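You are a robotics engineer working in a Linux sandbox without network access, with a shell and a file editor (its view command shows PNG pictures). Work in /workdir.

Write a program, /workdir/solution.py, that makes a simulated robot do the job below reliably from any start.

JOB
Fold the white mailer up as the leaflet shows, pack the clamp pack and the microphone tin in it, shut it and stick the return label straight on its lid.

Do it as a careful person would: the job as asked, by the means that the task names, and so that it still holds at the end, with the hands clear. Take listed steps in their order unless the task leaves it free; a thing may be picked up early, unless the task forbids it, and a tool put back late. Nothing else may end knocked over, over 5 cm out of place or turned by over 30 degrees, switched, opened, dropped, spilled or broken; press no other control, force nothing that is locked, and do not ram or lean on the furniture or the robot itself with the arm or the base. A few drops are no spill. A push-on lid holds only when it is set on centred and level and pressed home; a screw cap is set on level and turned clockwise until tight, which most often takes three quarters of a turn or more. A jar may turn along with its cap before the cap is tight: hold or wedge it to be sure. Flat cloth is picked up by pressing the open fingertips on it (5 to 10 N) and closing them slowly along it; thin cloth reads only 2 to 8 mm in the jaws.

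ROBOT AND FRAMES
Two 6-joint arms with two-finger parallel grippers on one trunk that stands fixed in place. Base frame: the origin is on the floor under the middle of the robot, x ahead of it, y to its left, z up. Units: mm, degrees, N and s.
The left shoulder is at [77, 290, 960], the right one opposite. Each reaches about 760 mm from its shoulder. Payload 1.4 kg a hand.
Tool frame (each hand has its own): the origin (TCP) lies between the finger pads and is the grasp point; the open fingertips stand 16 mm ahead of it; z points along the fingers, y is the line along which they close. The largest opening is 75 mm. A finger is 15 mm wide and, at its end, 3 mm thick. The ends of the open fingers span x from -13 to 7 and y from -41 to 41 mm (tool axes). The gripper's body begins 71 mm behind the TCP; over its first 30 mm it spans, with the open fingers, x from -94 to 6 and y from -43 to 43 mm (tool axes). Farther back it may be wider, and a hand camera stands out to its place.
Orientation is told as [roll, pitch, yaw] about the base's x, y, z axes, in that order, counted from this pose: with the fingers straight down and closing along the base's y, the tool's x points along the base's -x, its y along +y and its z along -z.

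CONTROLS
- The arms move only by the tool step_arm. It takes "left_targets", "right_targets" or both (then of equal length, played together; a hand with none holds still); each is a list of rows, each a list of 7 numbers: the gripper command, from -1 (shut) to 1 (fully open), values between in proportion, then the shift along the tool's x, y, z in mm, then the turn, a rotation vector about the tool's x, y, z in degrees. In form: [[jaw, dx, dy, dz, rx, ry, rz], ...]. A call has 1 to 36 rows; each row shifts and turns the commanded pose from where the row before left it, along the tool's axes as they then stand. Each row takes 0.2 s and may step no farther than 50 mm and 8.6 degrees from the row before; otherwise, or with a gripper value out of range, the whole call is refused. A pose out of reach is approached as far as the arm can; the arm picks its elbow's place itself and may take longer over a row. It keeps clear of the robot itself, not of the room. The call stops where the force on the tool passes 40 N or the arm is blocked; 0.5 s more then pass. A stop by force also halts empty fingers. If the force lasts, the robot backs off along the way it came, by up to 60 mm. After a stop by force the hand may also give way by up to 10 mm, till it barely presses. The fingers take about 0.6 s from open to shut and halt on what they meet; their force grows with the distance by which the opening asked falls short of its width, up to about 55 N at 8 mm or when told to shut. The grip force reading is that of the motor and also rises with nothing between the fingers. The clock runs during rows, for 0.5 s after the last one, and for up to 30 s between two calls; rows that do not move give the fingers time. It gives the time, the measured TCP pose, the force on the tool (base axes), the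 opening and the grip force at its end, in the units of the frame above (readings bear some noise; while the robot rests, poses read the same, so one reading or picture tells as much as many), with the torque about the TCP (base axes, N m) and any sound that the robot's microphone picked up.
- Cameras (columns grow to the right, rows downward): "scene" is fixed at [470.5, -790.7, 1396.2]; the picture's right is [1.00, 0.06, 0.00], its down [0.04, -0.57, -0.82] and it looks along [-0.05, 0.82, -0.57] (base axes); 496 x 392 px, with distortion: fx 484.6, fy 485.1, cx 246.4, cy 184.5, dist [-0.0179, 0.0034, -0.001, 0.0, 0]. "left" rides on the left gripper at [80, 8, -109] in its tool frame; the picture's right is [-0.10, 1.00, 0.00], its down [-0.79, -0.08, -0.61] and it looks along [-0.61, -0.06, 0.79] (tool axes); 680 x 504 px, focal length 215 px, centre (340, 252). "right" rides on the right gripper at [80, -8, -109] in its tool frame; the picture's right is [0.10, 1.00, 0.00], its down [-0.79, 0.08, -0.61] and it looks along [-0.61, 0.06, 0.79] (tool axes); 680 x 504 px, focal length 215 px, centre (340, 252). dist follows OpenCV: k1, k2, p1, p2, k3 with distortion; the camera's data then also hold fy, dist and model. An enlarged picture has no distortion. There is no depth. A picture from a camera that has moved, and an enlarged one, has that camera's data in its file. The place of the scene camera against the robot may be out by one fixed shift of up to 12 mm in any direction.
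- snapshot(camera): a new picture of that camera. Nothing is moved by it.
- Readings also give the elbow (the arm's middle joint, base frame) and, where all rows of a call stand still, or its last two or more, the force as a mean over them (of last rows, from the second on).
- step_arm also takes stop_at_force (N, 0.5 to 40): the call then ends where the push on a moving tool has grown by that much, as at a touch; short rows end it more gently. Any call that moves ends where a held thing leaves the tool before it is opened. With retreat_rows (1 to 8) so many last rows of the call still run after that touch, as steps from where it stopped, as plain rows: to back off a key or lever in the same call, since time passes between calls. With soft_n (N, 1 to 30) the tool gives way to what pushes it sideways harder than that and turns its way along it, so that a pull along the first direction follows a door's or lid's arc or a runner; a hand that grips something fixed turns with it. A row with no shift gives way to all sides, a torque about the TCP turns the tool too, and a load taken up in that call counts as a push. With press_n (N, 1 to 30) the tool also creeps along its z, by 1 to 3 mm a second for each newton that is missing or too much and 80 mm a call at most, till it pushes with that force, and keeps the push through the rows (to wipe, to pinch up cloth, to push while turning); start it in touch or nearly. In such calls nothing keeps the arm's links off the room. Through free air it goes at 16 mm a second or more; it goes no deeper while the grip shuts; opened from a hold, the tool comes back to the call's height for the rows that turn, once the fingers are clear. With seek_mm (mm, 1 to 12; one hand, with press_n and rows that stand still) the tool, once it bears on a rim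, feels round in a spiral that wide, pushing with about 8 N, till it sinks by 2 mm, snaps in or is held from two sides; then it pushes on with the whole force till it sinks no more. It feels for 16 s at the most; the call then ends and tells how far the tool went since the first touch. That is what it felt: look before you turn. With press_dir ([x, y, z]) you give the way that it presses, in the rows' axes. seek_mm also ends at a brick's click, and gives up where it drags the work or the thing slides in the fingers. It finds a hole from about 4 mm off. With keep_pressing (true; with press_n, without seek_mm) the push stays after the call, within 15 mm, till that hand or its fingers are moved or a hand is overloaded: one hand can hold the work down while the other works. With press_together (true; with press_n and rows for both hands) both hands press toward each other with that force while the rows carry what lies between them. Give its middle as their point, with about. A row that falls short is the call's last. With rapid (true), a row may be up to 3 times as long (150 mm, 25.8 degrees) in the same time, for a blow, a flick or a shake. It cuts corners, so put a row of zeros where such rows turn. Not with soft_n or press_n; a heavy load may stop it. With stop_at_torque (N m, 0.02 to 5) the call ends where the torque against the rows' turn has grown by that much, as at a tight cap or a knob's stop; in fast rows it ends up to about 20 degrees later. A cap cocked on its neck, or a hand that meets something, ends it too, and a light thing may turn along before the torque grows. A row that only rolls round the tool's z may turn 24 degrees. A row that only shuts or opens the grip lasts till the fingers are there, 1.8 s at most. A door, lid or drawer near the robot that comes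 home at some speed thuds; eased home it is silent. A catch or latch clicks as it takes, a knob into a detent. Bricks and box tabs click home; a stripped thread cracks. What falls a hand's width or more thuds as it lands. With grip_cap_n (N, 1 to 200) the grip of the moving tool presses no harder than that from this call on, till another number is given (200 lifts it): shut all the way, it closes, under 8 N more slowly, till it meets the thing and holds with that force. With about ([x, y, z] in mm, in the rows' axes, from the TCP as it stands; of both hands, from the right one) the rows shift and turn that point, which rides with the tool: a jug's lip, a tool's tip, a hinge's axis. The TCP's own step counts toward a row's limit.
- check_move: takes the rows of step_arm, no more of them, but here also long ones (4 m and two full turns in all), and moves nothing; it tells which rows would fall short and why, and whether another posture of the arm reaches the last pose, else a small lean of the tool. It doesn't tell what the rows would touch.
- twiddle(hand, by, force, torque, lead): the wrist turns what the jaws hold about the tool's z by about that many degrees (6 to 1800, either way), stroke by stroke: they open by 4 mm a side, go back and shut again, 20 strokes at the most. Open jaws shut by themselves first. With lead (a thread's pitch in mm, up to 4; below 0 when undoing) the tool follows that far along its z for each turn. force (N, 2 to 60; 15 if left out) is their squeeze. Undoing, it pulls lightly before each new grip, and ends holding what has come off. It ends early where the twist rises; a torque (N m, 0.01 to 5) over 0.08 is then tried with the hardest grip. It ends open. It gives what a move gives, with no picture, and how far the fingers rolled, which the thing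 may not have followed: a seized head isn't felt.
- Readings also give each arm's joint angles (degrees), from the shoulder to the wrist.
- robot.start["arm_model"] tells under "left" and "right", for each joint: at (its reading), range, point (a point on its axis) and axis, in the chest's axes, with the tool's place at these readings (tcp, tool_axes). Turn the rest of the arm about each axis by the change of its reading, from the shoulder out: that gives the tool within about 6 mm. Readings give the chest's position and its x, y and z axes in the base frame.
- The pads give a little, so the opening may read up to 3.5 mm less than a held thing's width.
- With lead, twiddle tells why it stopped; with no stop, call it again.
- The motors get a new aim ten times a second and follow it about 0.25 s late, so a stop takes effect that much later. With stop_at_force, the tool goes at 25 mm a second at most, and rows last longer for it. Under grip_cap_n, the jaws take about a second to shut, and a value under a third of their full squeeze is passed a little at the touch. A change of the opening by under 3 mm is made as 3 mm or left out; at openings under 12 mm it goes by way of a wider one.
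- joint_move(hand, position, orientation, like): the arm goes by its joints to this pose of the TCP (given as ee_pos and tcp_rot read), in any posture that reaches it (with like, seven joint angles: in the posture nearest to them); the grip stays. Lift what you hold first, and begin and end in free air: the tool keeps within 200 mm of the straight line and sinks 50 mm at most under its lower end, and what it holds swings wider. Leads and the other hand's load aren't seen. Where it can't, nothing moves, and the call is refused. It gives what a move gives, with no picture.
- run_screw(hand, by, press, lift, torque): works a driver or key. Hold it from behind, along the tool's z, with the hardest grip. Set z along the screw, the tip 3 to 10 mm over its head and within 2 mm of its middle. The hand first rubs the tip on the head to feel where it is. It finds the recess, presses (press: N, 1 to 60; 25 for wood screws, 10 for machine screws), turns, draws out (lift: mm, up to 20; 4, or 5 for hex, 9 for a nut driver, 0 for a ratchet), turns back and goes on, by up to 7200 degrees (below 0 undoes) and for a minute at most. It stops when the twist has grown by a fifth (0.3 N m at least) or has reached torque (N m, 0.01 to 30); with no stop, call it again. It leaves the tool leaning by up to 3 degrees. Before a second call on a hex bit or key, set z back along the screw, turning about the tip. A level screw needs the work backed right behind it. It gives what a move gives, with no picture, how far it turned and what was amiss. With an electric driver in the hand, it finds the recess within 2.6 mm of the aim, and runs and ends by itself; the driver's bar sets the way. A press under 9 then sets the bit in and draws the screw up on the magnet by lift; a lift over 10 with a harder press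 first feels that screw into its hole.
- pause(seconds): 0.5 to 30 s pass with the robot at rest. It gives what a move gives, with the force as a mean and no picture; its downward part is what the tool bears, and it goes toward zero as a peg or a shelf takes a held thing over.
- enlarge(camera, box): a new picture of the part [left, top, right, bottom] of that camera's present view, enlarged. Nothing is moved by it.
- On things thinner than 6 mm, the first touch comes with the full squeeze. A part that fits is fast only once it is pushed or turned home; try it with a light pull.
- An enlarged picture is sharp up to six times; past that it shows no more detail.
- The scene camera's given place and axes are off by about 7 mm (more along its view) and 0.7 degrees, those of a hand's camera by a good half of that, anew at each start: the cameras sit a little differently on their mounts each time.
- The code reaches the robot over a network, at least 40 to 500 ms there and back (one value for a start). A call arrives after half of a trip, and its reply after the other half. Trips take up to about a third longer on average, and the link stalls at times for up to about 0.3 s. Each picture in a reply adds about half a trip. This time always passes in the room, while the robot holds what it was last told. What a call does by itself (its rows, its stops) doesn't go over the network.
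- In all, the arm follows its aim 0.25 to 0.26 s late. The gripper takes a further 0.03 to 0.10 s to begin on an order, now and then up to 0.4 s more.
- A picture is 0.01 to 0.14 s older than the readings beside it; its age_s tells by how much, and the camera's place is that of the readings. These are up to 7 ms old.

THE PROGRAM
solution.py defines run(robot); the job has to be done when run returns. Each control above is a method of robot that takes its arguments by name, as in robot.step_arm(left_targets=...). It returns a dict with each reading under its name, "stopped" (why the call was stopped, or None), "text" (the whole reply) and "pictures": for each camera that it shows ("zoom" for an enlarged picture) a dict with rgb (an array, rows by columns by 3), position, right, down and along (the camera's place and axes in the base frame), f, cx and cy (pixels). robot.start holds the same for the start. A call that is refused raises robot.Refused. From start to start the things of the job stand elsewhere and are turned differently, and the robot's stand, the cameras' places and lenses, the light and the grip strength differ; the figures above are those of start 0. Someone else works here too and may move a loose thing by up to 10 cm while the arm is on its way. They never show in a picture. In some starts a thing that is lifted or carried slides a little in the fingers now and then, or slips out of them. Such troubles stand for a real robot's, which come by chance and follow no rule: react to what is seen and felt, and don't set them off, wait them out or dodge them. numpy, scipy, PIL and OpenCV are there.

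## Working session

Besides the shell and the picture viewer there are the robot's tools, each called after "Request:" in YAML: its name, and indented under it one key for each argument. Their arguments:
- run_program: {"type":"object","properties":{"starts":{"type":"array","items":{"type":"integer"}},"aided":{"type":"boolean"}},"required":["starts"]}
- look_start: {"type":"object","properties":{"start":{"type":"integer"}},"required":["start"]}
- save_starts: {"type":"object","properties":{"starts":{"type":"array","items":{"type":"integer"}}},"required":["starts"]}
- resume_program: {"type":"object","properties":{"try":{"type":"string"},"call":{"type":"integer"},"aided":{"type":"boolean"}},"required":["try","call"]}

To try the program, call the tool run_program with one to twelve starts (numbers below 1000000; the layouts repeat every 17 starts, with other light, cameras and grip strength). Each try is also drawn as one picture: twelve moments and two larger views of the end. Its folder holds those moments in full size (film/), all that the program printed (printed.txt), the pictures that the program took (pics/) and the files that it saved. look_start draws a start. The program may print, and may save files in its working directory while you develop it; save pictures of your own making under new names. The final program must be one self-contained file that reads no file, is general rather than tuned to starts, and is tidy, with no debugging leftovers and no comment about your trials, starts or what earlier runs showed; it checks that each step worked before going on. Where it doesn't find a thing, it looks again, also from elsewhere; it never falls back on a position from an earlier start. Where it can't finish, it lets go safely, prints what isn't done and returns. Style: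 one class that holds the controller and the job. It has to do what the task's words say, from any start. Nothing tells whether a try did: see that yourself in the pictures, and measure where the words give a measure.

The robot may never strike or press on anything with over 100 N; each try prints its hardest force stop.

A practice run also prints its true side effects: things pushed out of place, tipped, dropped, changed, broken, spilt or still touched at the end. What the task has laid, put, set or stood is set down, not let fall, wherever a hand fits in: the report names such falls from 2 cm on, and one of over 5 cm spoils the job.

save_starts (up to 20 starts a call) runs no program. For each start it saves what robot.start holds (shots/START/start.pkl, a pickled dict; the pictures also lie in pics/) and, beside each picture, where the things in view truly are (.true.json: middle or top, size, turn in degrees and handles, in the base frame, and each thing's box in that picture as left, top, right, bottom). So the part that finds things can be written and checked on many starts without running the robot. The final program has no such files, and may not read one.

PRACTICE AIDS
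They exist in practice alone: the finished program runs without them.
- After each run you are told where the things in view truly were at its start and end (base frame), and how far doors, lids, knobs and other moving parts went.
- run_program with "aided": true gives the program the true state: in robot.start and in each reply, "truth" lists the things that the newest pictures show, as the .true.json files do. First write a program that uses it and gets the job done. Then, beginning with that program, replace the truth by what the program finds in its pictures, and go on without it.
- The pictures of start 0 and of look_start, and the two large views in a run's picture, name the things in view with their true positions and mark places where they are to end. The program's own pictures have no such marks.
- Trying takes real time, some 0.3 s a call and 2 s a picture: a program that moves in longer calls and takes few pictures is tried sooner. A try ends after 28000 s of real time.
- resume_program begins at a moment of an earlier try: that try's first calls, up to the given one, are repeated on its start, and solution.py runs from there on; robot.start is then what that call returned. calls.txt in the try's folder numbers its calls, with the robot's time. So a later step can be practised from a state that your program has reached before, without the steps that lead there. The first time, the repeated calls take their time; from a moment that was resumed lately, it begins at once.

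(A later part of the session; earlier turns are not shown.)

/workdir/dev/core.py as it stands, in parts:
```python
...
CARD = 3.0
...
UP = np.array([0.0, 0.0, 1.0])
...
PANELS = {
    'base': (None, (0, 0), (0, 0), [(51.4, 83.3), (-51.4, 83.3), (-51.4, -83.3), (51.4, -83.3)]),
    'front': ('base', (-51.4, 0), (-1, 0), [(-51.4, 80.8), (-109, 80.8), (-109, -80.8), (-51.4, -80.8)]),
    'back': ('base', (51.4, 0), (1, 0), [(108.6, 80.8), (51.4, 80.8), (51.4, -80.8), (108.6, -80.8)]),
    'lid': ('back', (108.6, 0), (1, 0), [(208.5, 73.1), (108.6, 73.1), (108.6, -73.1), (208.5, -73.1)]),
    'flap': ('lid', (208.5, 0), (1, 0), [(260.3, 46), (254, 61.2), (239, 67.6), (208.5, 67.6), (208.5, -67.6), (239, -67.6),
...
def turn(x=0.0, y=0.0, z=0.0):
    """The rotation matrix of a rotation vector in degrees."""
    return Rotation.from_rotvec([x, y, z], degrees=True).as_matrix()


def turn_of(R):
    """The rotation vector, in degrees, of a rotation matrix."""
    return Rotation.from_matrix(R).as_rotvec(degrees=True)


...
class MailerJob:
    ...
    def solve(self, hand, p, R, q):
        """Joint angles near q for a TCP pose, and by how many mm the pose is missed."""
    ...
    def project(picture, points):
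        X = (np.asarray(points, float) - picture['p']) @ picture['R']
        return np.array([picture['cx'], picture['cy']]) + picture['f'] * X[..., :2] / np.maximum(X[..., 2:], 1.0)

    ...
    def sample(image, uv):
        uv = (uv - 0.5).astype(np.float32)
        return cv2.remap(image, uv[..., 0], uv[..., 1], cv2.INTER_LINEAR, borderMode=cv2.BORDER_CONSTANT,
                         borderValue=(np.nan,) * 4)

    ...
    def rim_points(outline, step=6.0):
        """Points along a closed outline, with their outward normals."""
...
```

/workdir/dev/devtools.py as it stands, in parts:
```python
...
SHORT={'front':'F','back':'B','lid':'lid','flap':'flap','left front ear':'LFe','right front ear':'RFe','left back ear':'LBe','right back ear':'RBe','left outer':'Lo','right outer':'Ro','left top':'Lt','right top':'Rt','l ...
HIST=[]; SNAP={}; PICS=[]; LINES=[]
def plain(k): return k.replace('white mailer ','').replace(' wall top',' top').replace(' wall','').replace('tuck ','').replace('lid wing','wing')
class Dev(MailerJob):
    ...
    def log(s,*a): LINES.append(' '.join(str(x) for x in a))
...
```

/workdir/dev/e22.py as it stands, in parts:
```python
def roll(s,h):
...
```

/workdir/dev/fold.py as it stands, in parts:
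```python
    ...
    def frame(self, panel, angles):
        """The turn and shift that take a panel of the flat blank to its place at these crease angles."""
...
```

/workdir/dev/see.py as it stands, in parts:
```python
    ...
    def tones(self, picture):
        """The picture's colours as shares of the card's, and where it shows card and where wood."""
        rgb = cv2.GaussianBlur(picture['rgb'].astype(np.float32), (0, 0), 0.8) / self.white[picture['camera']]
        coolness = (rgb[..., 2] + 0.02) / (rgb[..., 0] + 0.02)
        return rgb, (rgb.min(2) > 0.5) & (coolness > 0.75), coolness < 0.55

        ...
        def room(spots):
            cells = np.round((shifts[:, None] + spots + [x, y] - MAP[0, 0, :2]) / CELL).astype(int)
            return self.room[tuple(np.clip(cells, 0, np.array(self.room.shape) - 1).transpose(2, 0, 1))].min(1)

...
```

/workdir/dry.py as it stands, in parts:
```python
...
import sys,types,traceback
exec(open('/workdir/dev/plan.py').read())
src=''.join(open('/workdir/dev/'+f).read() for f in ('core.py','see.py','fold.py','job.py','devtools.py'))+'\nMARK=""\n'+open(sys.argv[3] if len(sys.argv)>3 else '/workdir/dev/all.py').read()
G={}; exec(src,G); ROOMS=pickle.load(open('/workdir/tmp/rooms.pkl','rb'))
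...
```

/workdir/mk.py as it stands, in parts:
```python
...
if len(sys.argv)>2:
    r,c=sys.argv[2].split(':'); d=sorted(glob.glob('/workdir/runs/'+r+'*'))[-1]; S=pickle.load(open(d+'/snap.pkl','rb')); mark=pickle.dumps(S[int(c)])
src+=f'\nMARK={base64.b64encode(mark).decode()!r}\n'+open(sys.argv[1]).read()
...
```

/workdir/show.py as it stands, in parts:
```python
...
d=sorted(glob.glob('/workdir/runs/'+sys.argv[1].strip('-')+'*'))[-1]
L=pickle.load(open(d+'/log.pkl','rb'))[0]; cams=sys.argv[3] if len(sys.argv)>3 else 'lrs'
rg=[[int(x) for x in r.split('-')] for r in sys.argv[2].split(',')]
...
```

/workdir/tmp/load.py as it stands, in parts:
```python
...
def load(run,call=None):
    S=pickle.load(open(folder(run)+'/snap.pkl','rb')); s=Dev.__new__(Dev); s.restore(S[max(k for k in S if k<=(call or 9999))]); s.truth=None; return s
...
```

View /workdir/tmp/b.jpg

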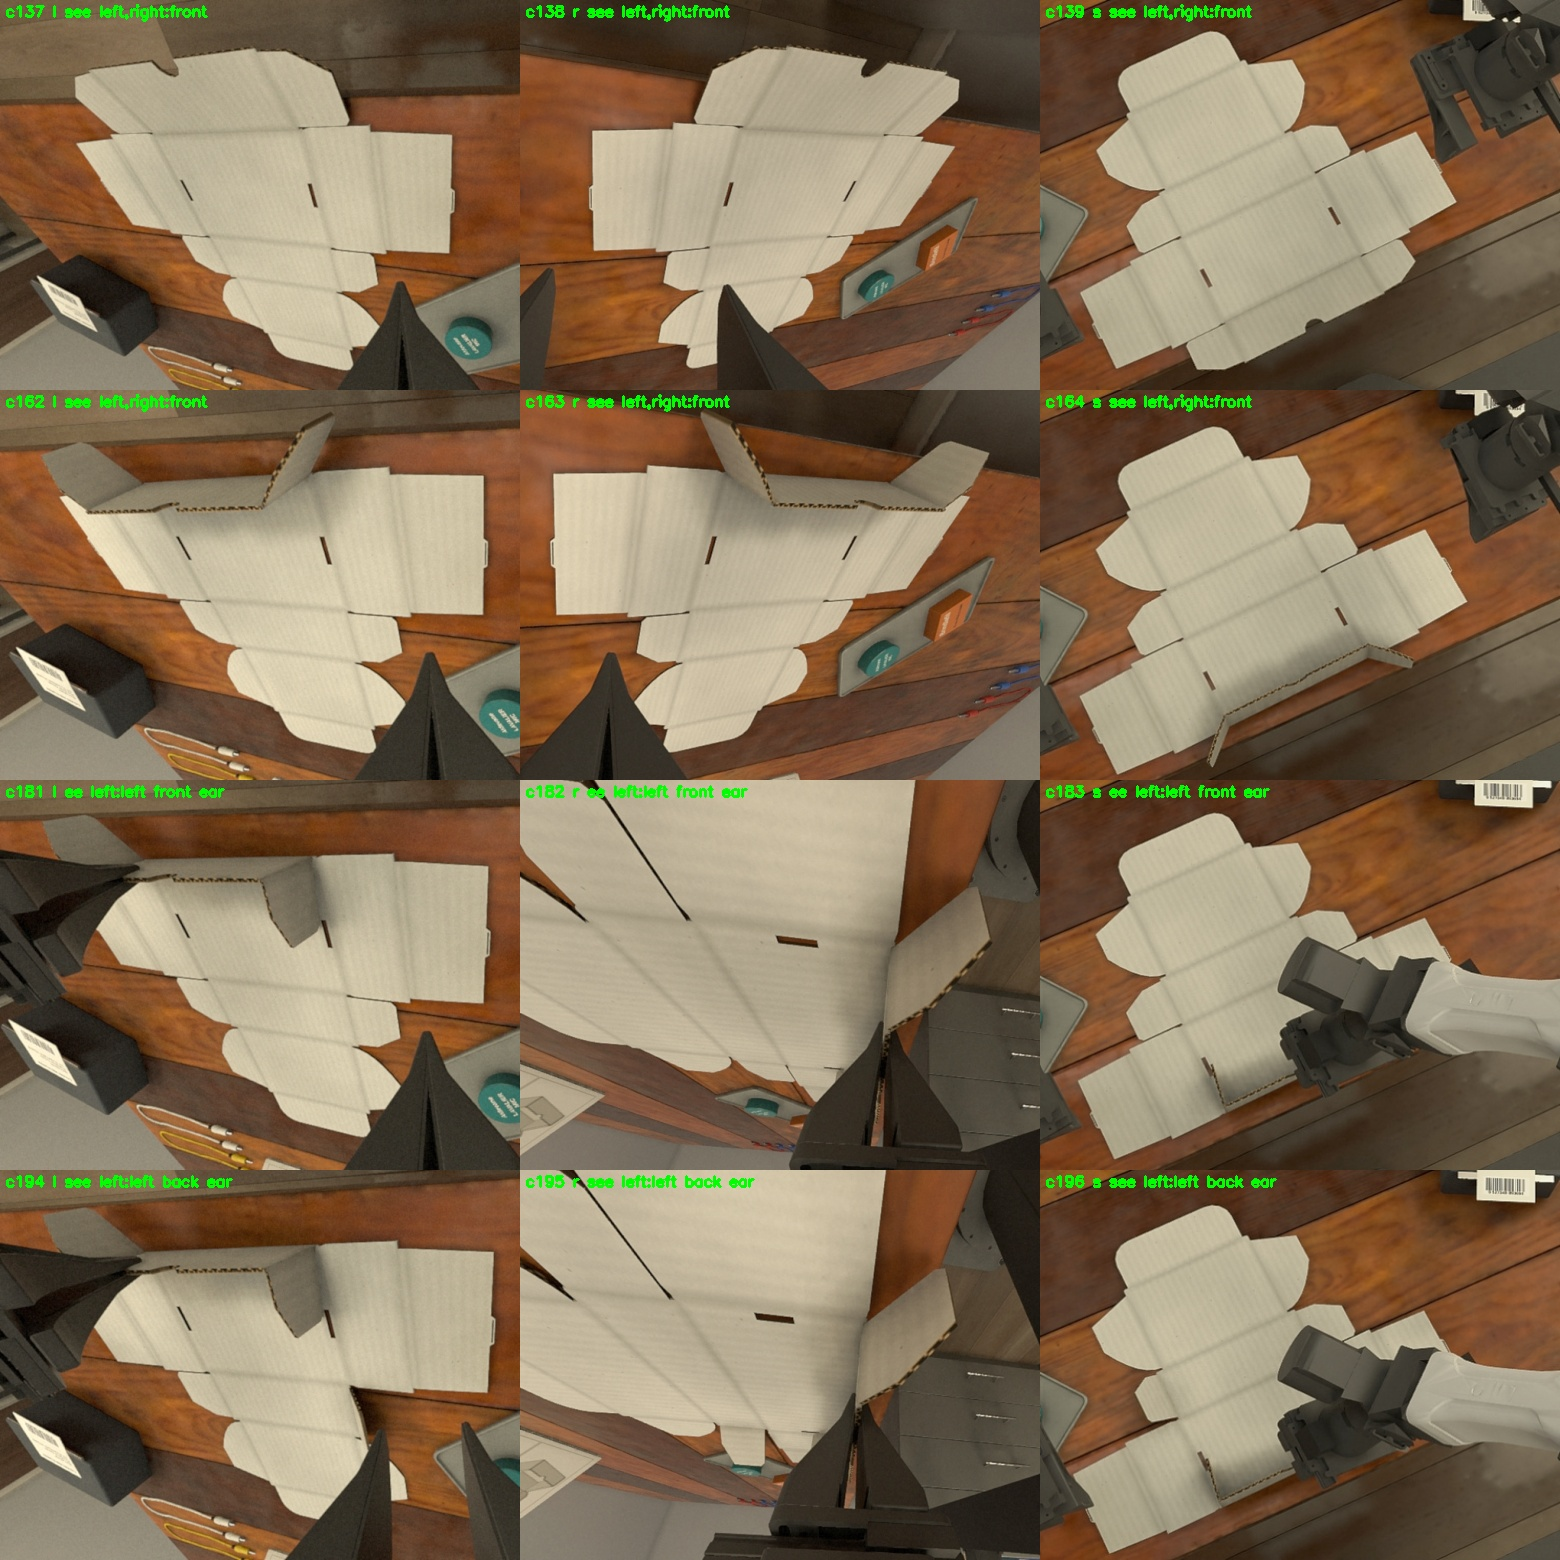

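View /workdir/tmp/a.jpg

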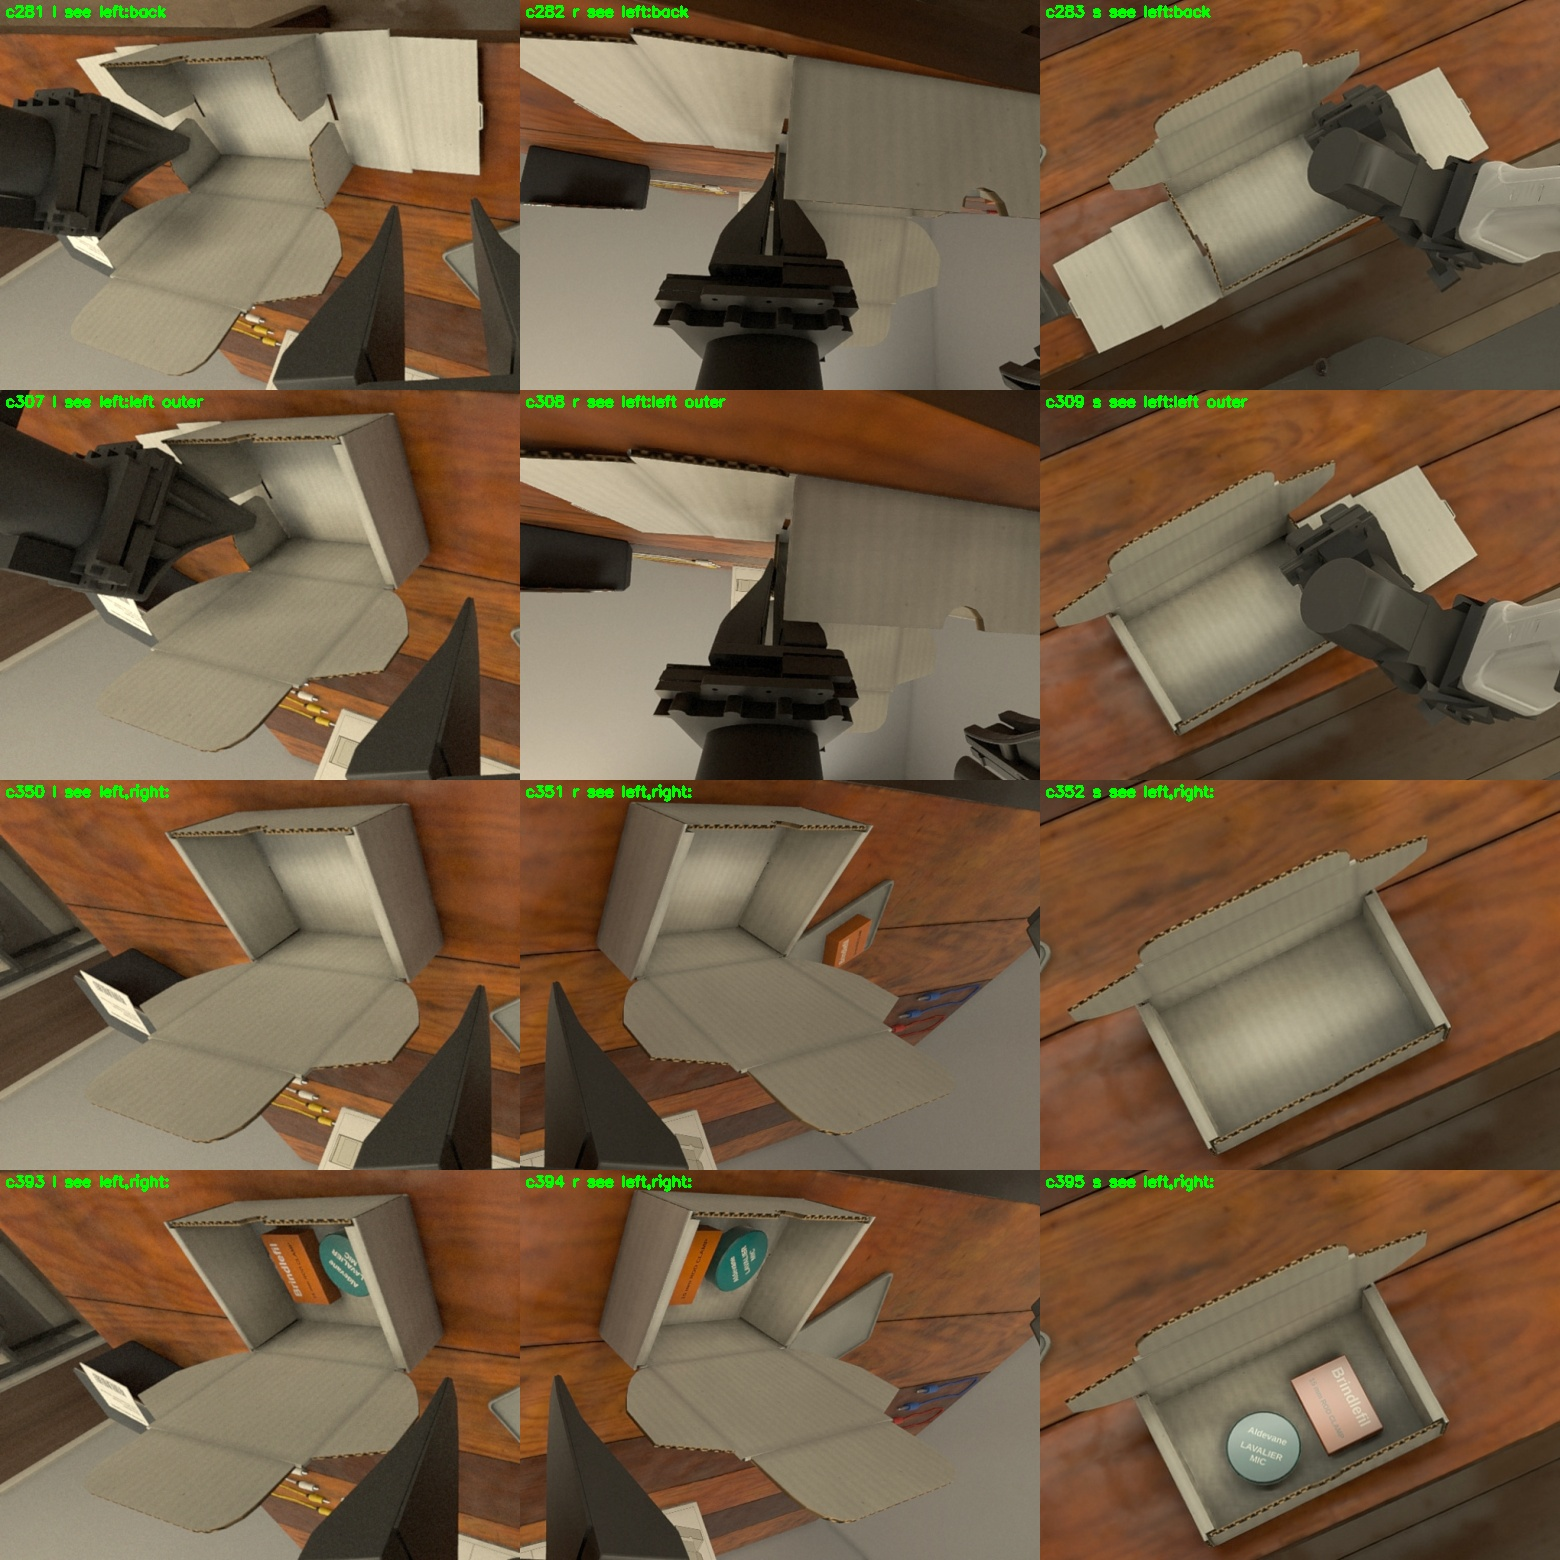

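```bash
cd /workdir; cat > dev/fit.py <<'E'

    # ---------------------------------------------------------------- the mailer as it is folded

    def blank_edges(self):
        """Points on the panels' edges: place, outward normal, panel, and the panel whose crease it is (0 for a cut edge)."""
        rows = []
        for k, (name, panel) in enumerate(PANELS.items()):
            for p, n in zip(*self.rim_points(np.array(panel[3]), 5)):
                creases = [j for j, (other, (parent, at, out, _)) in enumerate(PANELS.items())
                           if name in (other, parent) and abs(n @ out) > 0.9 and abs((p - at) @ out) < 2]
                rows.append((np.r_[p, CARD / 2], np.r_[n, 0], k, creases[0] if creases else 0))
        return [np.array(column) for column in zip(*rows)]

    def frames(self, angles):
        """The turns and shifts that take the panels of the flat blank to their places in the room."""
        turns, shifts = zip(*[self.frame(panel, angles) for panel in PANELS])
        return self.box_R @ np.array(turns), np.array(shifts) @ self.box_R.T + self.box_p

    def edges(self, picture, angles):
        """The edges of the faces that a picture should show: places, directions across them, weights and panels."""
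        flat, normal, panel, crease = self.rim
        turns, shifts = self.frames(angles)
        bend = np.radians([angles[name] for name in PANELS])[crease]
        P, out = np.einsum('nij,nj->ni', turns[panel], flat) + shifts[panel], np.einsum('nij,nj->ni', turns[panel], normal)
        face, ray = turns[panel, :, 2], P - picture['p']
        ray /= np.linalg.norm(ray, axis=1)[:, None]
        shown = ((crease == 0) | (np.abs(bend) > 0.5)) & (ray @ picture['R'][:, 2] > 0.2)
        for k, (M, t, (_, _, _, outline)) in enumerate(zip(turns, shifts, PANELS.values())):
            eye, Q = (picture['p'] - t) @ M - CARD / 2 * UP, (P - 2 * out - t) @ M - CARD / 2 * UP
            pierced = Q[:, :2] + (eye[:2] - Q[:, :2]) * (Q[:, 2:] / (Q[:, 2:] - eye[2]))
            sides = (np.roll(outline, -1, 0) - outline) @ [[0, -1], [1, 0]]
            shown &= ~((Q[:, 2] * np.sign(eye[2]) < -0.3) & (pierced @ sides.T < (sides * outline).sum(1)).all(1))
        toward = -np.sign((face * ray).sum(1))[:, None] * CARD / 2
        P = P + toward * (face - out * np.tan(np.clip(bend, -1.6, 1.6) / 2)[:, None])
        across = np.cross(np.cross(face, out), ray)
        weight = np.linalg.norm(across, axis=1)
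        across *= (np.sign((across * out).sum(1)) / weight)[:, None]
        return P[shown], across[shown], weight[shown], panel[shown]

    def contrast(self, picture, P, across, reach):
        """How much each edge point looks like an edge of card at each offset across it, and whether it is in sight."""
        offsets = np.arange(-reach - 1.5, reach + 1.51, 0.5)
        strip = self.sample(picture['tones'], self.project(picture, P[:, None] + offsets[:, None] * across[:, None]))
        level, card, dark = np.moveaxis(np.nan_to_num(strip), 2, 0)
        step = np.abs(np.nan_to_num(strip[:, 1:-5, 0] - strip[:, 5:-1, 0]))
        middle = len(offsets) // 2
        sight = np.isfinite(strip[:, middle, 0]) * (1 - dark[:, middle - 4])
        return offsets[3:-3], step / (step + 0.15) * card[:, :-6] * (1 - dark[:, 6:]), sight

    def agreement(self, pictures, angles, ignored=()):
        """The sum of the evidence for the edges that the pictures should show, and the number of those."""
        total = count = 0
        for picture in pictures:
            P, across, weight, panel = self.edges(picture, angles)
            if len(P):
                _, edge, sight = self.contrast(picture, P, across, 1.5)
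                weight = weight * sight * ~np.isin(panel, ignored)
                total, count = total + weight @ (edge.max(1) - 0.35), count + weight.sum()
        return total, count

    def refine(self, pictures, reaches, loose=(), ignored=()):
        """Fit the mailer's place and creases, and the cameras' poses within their play, to the edges in the pictures."""
        names = list(PANELS)
        doubt = np.r_[30, 30, 15, [20 if name in loose else 3 for name in names], np.ravel([picture['play'] for picture in pictures])]
        moved = np.zeros(len(doubt))
        for reach in reaches:
            turns, shifts = self.frames(self.angle)
            rows, misses, weights = [], [], []
            for i, picture in enumerate(pictures):
                P, across, weight, panel = self.edges(picture, self.angle)
                if not len(P):
                    continue
                offsets, edge, _ = self.contrast(picture, P, across, reach)
                peak = (edge >= np.roll(edge, 1, 1)) & (edge >= np.roll(edge, -1, 1)) & (np.abs(offsets) < reach)
                edge = edge * peak * np.exp(-0.5 * (offsets / reach) ** 2)
                J = np.zeros((len(P), len(doubt)))
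                J[:, :2], J[:, 2] = across[:, :2], np.radians(np.cross(P - self.box_p, across)[:, 2])
                for k, (_, crease, out, _) in enumerate(PANELS.values()):
                    moment = np.cross(P - turns[k] @ np.r_[crease, CARD / 2] - shifts[k], across)
                    J[:, 3 + k] = np.radians(moment @ turns[k] @ np.cross(np.r_[out, 0], UP)) * self.carries[k, panel]
                J[:, 3 + len(names) + 6 * i:][:, :6] = -np.c_[across, np.radians(np.cross(P - picture['p'], across))]
                rows.append(J)
                misses.append(offsets[edge.argmax(1)])
                weights.append(weight * np.maximum(edge.max(1) - 0.2, 0) * ~np.isin(panel, ignored))
            J, miss, weight, step = np.vstack(rows), np.concatenate(misses), np.concatenate(weights), 0 * moved
            for scale in (reach, reach / 2, reach / 4, reach / 4):
                w = weight / (1 + ((miss - J @ step) / scale) ** 2) / max(1, reach / 2) ** 2
                step = np.linalg.solve(J.T @ (J * w[:, None]) + np.diag(doubt ** -2), J.T @ (w * miss) - moved / doubt ** 2)
            moved += step
            self.box_p, self.box_R = self.box_p + np.r_[step[:2], 0], turn(z=step[2]) @ self.box_R
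            self.angle = {name: self.angle[name] + d for name, d in zip(names, step[3:])}
            for picture, d in zip(pictures, step[3 + len(names):].reshape(-1, 6)):
                picture['p'], picture['R'] = picture['p'] + d[:3], turn(*d[3:]) @ picture['R']

    def prepare(self, picture):
        rgb = self.tones(picture)[0]
        coolness = (rgb[..., 2] + 0.02) / (rgb[..., 0] + 0.02)
        cool, bright = np.clip((coolness - 0.55) / 0.2, 0, 1), np.clip((rgb[..., 0] - 0.2) / 0.08, 0, 1)
        picture['tones'] = np.dstack([np.log(rgb[..., 2] + 0.1), cool * bright, cv2.erode(cool * (1 - bright), np.ones((5, 5)))])
        picture['play'] = np.repeat((5, 1.5) if picture['camera'] in self.grips else (1, 0.25), 3)
        return picture

    def fit(self, pictures, doubtful):
        names = list(PANELS)

        def beyond(panels):
            return np.flatnonzero(self.carries[[names.index(panel) for panel in panels]].any(0))

        self.refine(pictures, (20, 14, 10, 6, 4, 3), (), beyond(doubtful))
        for i, panel in enumerate(doubtful):
            self.angle[panel] = max(range(-60 if 'ear' in panel else -15, 136, 3),
                                    key=lambda a: self.agreement(pictures, {**self.angle, panel: a}, beyond(doubtful[i + 1:]))[0])
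        self.refine(pictures, (5, 3, 2, 2), doubtful)
        total, count = self.agreement(pictures, self.angle)
        return total / max(count, 30)
E
cat > tmp/vt.py <<'E'
import sys,copy,time
src=''.join(open('/workdir/dev/'+f).read() for f in ('core.py','see.py','fit.py','fold.py','job.py','devtools.py'))+'\nMARK=""\n'
exec(src); import glob
def folder(run): return sorted(glob.glob('/workdir/runs/'+run+'*'))[-1]
def groups(run):
    P,white=pickle.load(open(folder(run)+'/log.pkl','rb')); G=[]; known={}
    for i,p in enumerate(P):
        if p['tag'].startswith('see') and p['cam']=='left' and i+2<len(P) and P[i+2]['cam']=='scene' and P[i+2]['call']==p['call']+2:
            g=P[i:i+3]; T={}
            for q in g: T.update({plain(t['name']):t for t in q['truth'] or []})
            G.append((g,T))
    return G,white
def job(white):
    s=MailerJob.__new__(MailerJob); s.white=white; s.rim=s.blank_edges(); names=list(PANELS)
    def carries(a,b): return b is not None and (a==b or carries(a,PANELS[b][0]))
    s.carries=np.array([[carries(a,b) for b in names] for a in names]); s.log=lambda *a:None; return s
def pic(p): d=dict(p['pic']); d['rgb']=np.ascontiguousarray(cv2.imdecode(d['jpg'],1)[...,::-1]); return d
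def draw(s,p):
    im=(255*(p['rgb'][...,::-1]/255.)**0.8).astype(np.uint8).copy(); P,ac,w,k=s.edges(p,s.angle)
    if len(P):
        _,e,sight=s.contrast(p,P,ac,1.5)
        for uv,m,v in zip(s.project(p,P),e.max(1),sight):
            if abs(uv).max()<3000: cv2.circle(im,tuple(np.int32((uv-0.5)*8)),12,(255,0,0) if v<0.5 else (0,220,0) if m>0.35 else (0,0,255),-1,cv2.LINE_AA,3)
    return im
def sheet(ims,cols=3,w=520):
    ims=[cv2.resize(i,(w,int(w*.75)),interpolation=cv2.INTER_AREA) for i in ims]
    while len(ims)%cols: ims.append(0*ims[0])
    cv2.imwrite('/workdir/tmp/a.jpg',np.vstack([np.hstack(ims[k:k+cols]) for k in range(0,len(ims),cols)]))
def true_pose(g,T):
    m=T['white mailer']; d,t=g[0]['gauge']; y=turn_of(g[0]['box'][1])[2]
    return (turn(z=d)@np.array(m['centre'])+t)[:2], y+(m['yaw']+90+d-y+90)%180-90
if __name__=='__main__':
    run=sys.argv[1]; cams=sys.argv[2]; showc=[int(x) for x in sys.argv[3].split(',')] if len(sys.argv)>3 else []
    G,white=groups(run); s=job(white); ims=[]
    for g,T in G:
        if showc and g[0]['call'] not in showc: continue
        hands,doubt=g[0]['tag'][4:].split(':'); doubt=[d for d in doubt.split(',') if d]
        s.box_p,s.box_R=g[0]['box']; s.angle=dict(g[0]['ang']); s.grips=g[0]['grips']; t0=time.time()
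        ps=[s.prepare(pic(p)) for p in g if (p['cam'] in hands) or (p['cam'][0] in cams) or (p['cam']!='scene' and 'h' in cams)]
        for p in ps:
            if p['camera']=='scene': p['play']=np.repeat((15,1.5),3)
            elif p['camera'] not in hands: p['play']=np.repeat((5,1.5),3)
        q=s.fit(ps,doubt); o=''
        if 'white mailer' in T: c,y=true_pose(g,T); o='%5.1f %5.1f %4.1f'%(*(s.box_p[:2]-c),turn_of(s.box_R)[2]-y)
        print(g[0]['call'],'%.2f'%q,o,[f"{SHORT[d]}={s.angle[d]:.0f}" for d in doubt],' '.join(f"{SHORT[k]}{s.angle[k]-T[k]['now']:+.0f}" for k in SHORT if k in T and abs(s.angle[k]-T[k]['now'])>2.5),'%.1fs'%(time.time()-t0))
        if showc: ims+=[draw(s,p) for p in ps]
    if showc: sheet(ims,3 if len(ims)>4 else 2,520 if len(ims)>4 else 760)
E
python3 tmp/vt.py 080_start5 -
```

```text
72 0.50  -5.4  -0.2  0.3 []  0.2s
137 0.47  -1.6  -0.7 -0.2 ['F=28']  0.5s
162 0.48  -0.4   0.0  0.0 ['F=95']  0.5s
181 0.44   0.2   2.4  0.5 ['LFe=101']  0.3s
194 0.42  -0.2   2.5  0.2 ['LBe=56']  0.3s
200 0.43  -1.0   2.5  0.1 []  0.1s
209 0.45  -0.2   4.2  0.3 ['LBe=92']  0.3s
216 0.46  -1.1   0.1  0.2 []  0.2s
235 0.45  -0.4  -0.2  0.0 ['RFe=100']  0.3s
248 0.42  -0.5  -2.0  0.1 ['RBe=56']  0.3s
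258 0.44  -0.6  -1.0  0.2 ['RBe=97']  0.3s
264 0.45  -1.9  -0.6  0.3 []  0.1s
281 0.36   0.5   1.7  0.6 ['B=82']  0.3s
287 0.37  -1.0   1.5 -0.2 []  0.1s
295 0.27   1.6  -2.5 -0.1 [] RBe+3 Lt+9 Li+6 0.1s
307 0.30   0.4   1.5 -0.4 ['Lo=90']  0.3s
317 0.31  -0.6  -0.3 -0.3 [] LFe+10 Lo-4 0.1s
322 0.31  -1.6   1.2  0.4 []  0.1s
330 0.25   1.2   3.8  0.6 [] Rt+15 Ri+12 0.1s
343 0.31  -0.1   1.9  0.4 ['Ro=88'] Lo-3 0.3s
350 0.33  -0.7   1.7  0.5 [] RFe+9 0.2s
393 0.36  -0.7   2.1 -0.1 []  0.2s
411 0.33   0.3   0.3  0.5 ['Lw=51']  0.3s
424 0.29  -0.2   0.3  0.6 ['Lw=93']  0.3s
431 0.33  -1.0  -0.0 -0.3 [] Lt+3 0.2s
449 0.32   0.3   2.6 -0.2 ['Rw=52']  0.3s
461 0.31   0.7   1.4 -0.5 ['Rw=88']  0.3s
476 0.28  -0.8   1.8 -0.2 ['lid=-0'] Lo+3 0.3s
489 0.32   1.1   0.9  0.6 []  0.1s
493 0.34   0.7   0.9  0.6 ['lid=18']  0.3s
497 0.37   1.2   1.6  0.6 ['lid=46']  0.3s
501 0.34   0.3  -0.2  0.2 ['lid=76'] flap+17 0.3s
512 0.40  -0.3  -1.2 -0.2 ['lid=90']  0.5s
544 0.43   0.4   1.6 -0.2 []  0.2s
563 0.42   0.4   1.6 -0.3 []  0.2s
```

```bash
cd /workdir; for r in 1 10 13; do python3 tmp/vt.py 080_start$r - | sed 's/ [0-9.]*s$//' | tr -s ' ' | tr '\n' '|' ; echo; echo; done; python3 tmp/vt.py 080_start5 - 194,295,343,424,476,493,497,501,563 >/dev/null
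```

```text
72 0.53 -3.1 0.4 0.7 [] |137 0.50 -0.9 -1.3 -0.6 ['F=20'] |162 0.49 -0.8 -0.7 -0.4 ['F=94'] |181 0.46 -0.4 0.3 -0.1 ['LFe=98'] |194 0.41 -0.8 1.1 0.1 ['LBe=50'] |200 0.42 -0.3 1.6 -0.3 [] |209 0.45 -0.6 1.4 -0.4 ['LBe=91'] |216 0.47 -0.5 -0.6 -0.4 [] |235 0.42 0.4 -0.2 0.4 ['RFe=96'] |248 0.39 -0.2 -2.8 -0.6 ['RBe=56'] |258 0.42 0.1 -1.9 -0.2 ['RBe=95'] |264 0.41 -0.5 -1.2 -0.6 [] |281 0.38 -0.3 0.2 -0.0 ['B=81'] |286 0.38 -2.5 0.6 -0.7 [] RFe+3|294 0.29 1.0 -3.8 -0.4 [] Lo-3 Lt+9 Li+6|307 0.33 -0.9 -0.8 -0.3 ['Lo=90'] |317 0.34 0.1 -0.2 0.1 [] LFe+7|322 0.36 0.0 0.6 -0.7 [] Lo-4|330 0.28 1.1 3.5 0.1 [] Rt+10 Ri+7|345 0.35 1.7 0.5 0.1 ['Ro=88'] Lo-4 Ri+9|352 0.34 -0.5 0.3 0.5 [] RFe+7 Lt-3 Rt-7|393 0.38 -0.4 0.9 -0.0 [] |404 0.32 -1.4 0.9 -0.4 [] |418 0.35 -1.3 -0.4 -0.3 ['Lw=50'] |431 0.33 -0.9 -0.1 0.1 ['Lw=88'] |438 0.37 -1.1 -0.6 0.1 [] |456 0.29 0.8 1.6 -0.1 ['Rw=37'] |468 0.30 0.7 0.4 0.2 ['Rw=35'] |484 0.31 1.4 1.1 -0.2 ['lid=-1'] |497 0.34 -1.0 -0.6 0.5 [] B+3 lid-5 flap+6|501 0.36 -0.3 -0.9 0.7 ['lid=17'] flap-7|505 0.36 -1.0 -1.6 0.8 ['lid=55'] flap+14|509 0.41 0.2 -0.0 -0.0 ['lid=60'] |520 0.33 -0.3 0.8 -0.3 ['lid=49'] Ro+7|553 0.21 -0.3 -1.2 0.0 [] lid+39 flap+33 Lo-3 Ro+6|572 -0.11 48.7 9.7 -9.0 [] Lo-3|

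75 0.52 -5.0 -0.8 -0.7 [] |140 0.49 -2.4 -0.5 -0.2 ['F=21'] |165 0.49 -1.1 0.9 0.1 ['F=94'] |176 0.48 -0.2 -0.3 -0.0 [] |190 0.45 0.4 0.3 0.2 ['LFe=97'] |203 0.42 -0.4 1.5 0.2 ['LBe=55'] |209 0.43 -0.8 0.5 -0.1 [] |218 0.46 -0.5 2.0 0.0 ['LBe=90'] |225 0.48 -1.5 0.1 -0.1 [] |244 0.45 -2.1 0.2 0.7 ['RFe=96'] |257 0.41 -1.5 0.1 0.7 ['RBe=50'] |266 0.45 -1.7 1.0 0.8 ['RBe=91'] |272 0.46 -3.8 2.6 0.6 [] |289 0.38 0.4 0.4 0.2 ['B=81'] |297 0.30 0.1 -2.0 -0.3 [] Lt+13 Li+9|312 0.38 0.9 -3.3 0.6 [] RBe+6 Lt+3|316 0.37 0.7 -2.7 0.4 ['Lo=88'] |326 0.38 1.0 -0.0 -0.3 [] lid-3 LFe+6 Lo-6|331 0.36 -1.8 2.1 1.0 [] |339 0.32 1.5 3.4 0.6 [] Rt+9 Ri+6|

72 0.53 -3.1 0.4 0.7 [] |137 0.50 -0.9 -1.3 -0.6 ['F=20'] |162 0.49 -0.8 -0.7 -0.4 ['F=94'] |181 0.46 -0.4 0.3 -0.1 ['LFe=98'] |194 0.41 -0.8 1.1 0.1 ['LBe=50'] |200 0.42 -0.3 1.6 -0.3 [] |209 0.45 -0.6 1.4 -0.4 ['LBe=91'] |216 0.47 -0.5 -0.6 -0.4 [] |235 0.42 0.4 -0.2 0.4 ['RFe=96'] |248 0.39 -0.2 -2.8 -0.6 ['RBe=56'] |258 0.42 0.1 -1.9 -0.2 ['RBe=95'] |264 0.41 -0.5 -1.2 -0.6 [] |281 0.38 -0.3 0.2 -0.0 ['B=81'] |286 0.38 -2.5 0.6 -0.7 [] RFe+3|294 0.29 1.0 -3.8 -0.4 [] Lo-3 Lt+9 Li+6|307 0.33 -0.9 -0.8 -0.3 ['Lo=90'] |317 0.34 0.1 -0.2 0.1 [] LFe+7|322 0.36 0.0 0.6 -0.7 [] Lo-4|330 0.28 1.1 3.5 0.1 [] Rt+10 Ri+7|345 0.35 1.7 0.5 0.1 ['Ro=88'] Lo-4 Ri+9|352 0.34 -0.5 0.3 0.5 [] RFe+7 Lt-3 Rt-7|393 0.38 -0.4 0.9 -0.0 [] |404 0.32 -1.4 0.9 -0.4 [] |418 0.35 -1.3 -0.4 -0.3 ['Lw=50'] |431 0.33 -0.9 -0.1 0.1 ['Lw=88'] |438 0.37 -1.1 -0.6 0.1 [] |456 0.29 0.8 1.6 -0.1 ['Rw=37'] |468 0.30 0.7 0.4 0.2 ['Rw=35'] |484 0.31 1.4 1.1 -0.2 ['lid=-1'] |497 0.34 -1.0 -0.6 0.5 [] B+3 lid-5 flap+6|501 0.36 -0.3 -0.9 0.7 ['lid=17'] flap-7|505 0.36 -1.0 -1.6 0.8 ['lid=55'] flap+14|509 0.41 0.2 -0.0 -0.0 ['lid=60'] |520 0.33 -0.3 0.8 -0.3 ['lid=49'] Ro+7|553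 0.21 -0.3 -1.2 0.0 [] lid+39 flap+33 Lo-3 Ro+6|572 -0.11 48.7 9.7 -9.0 [] Lo-3|
```

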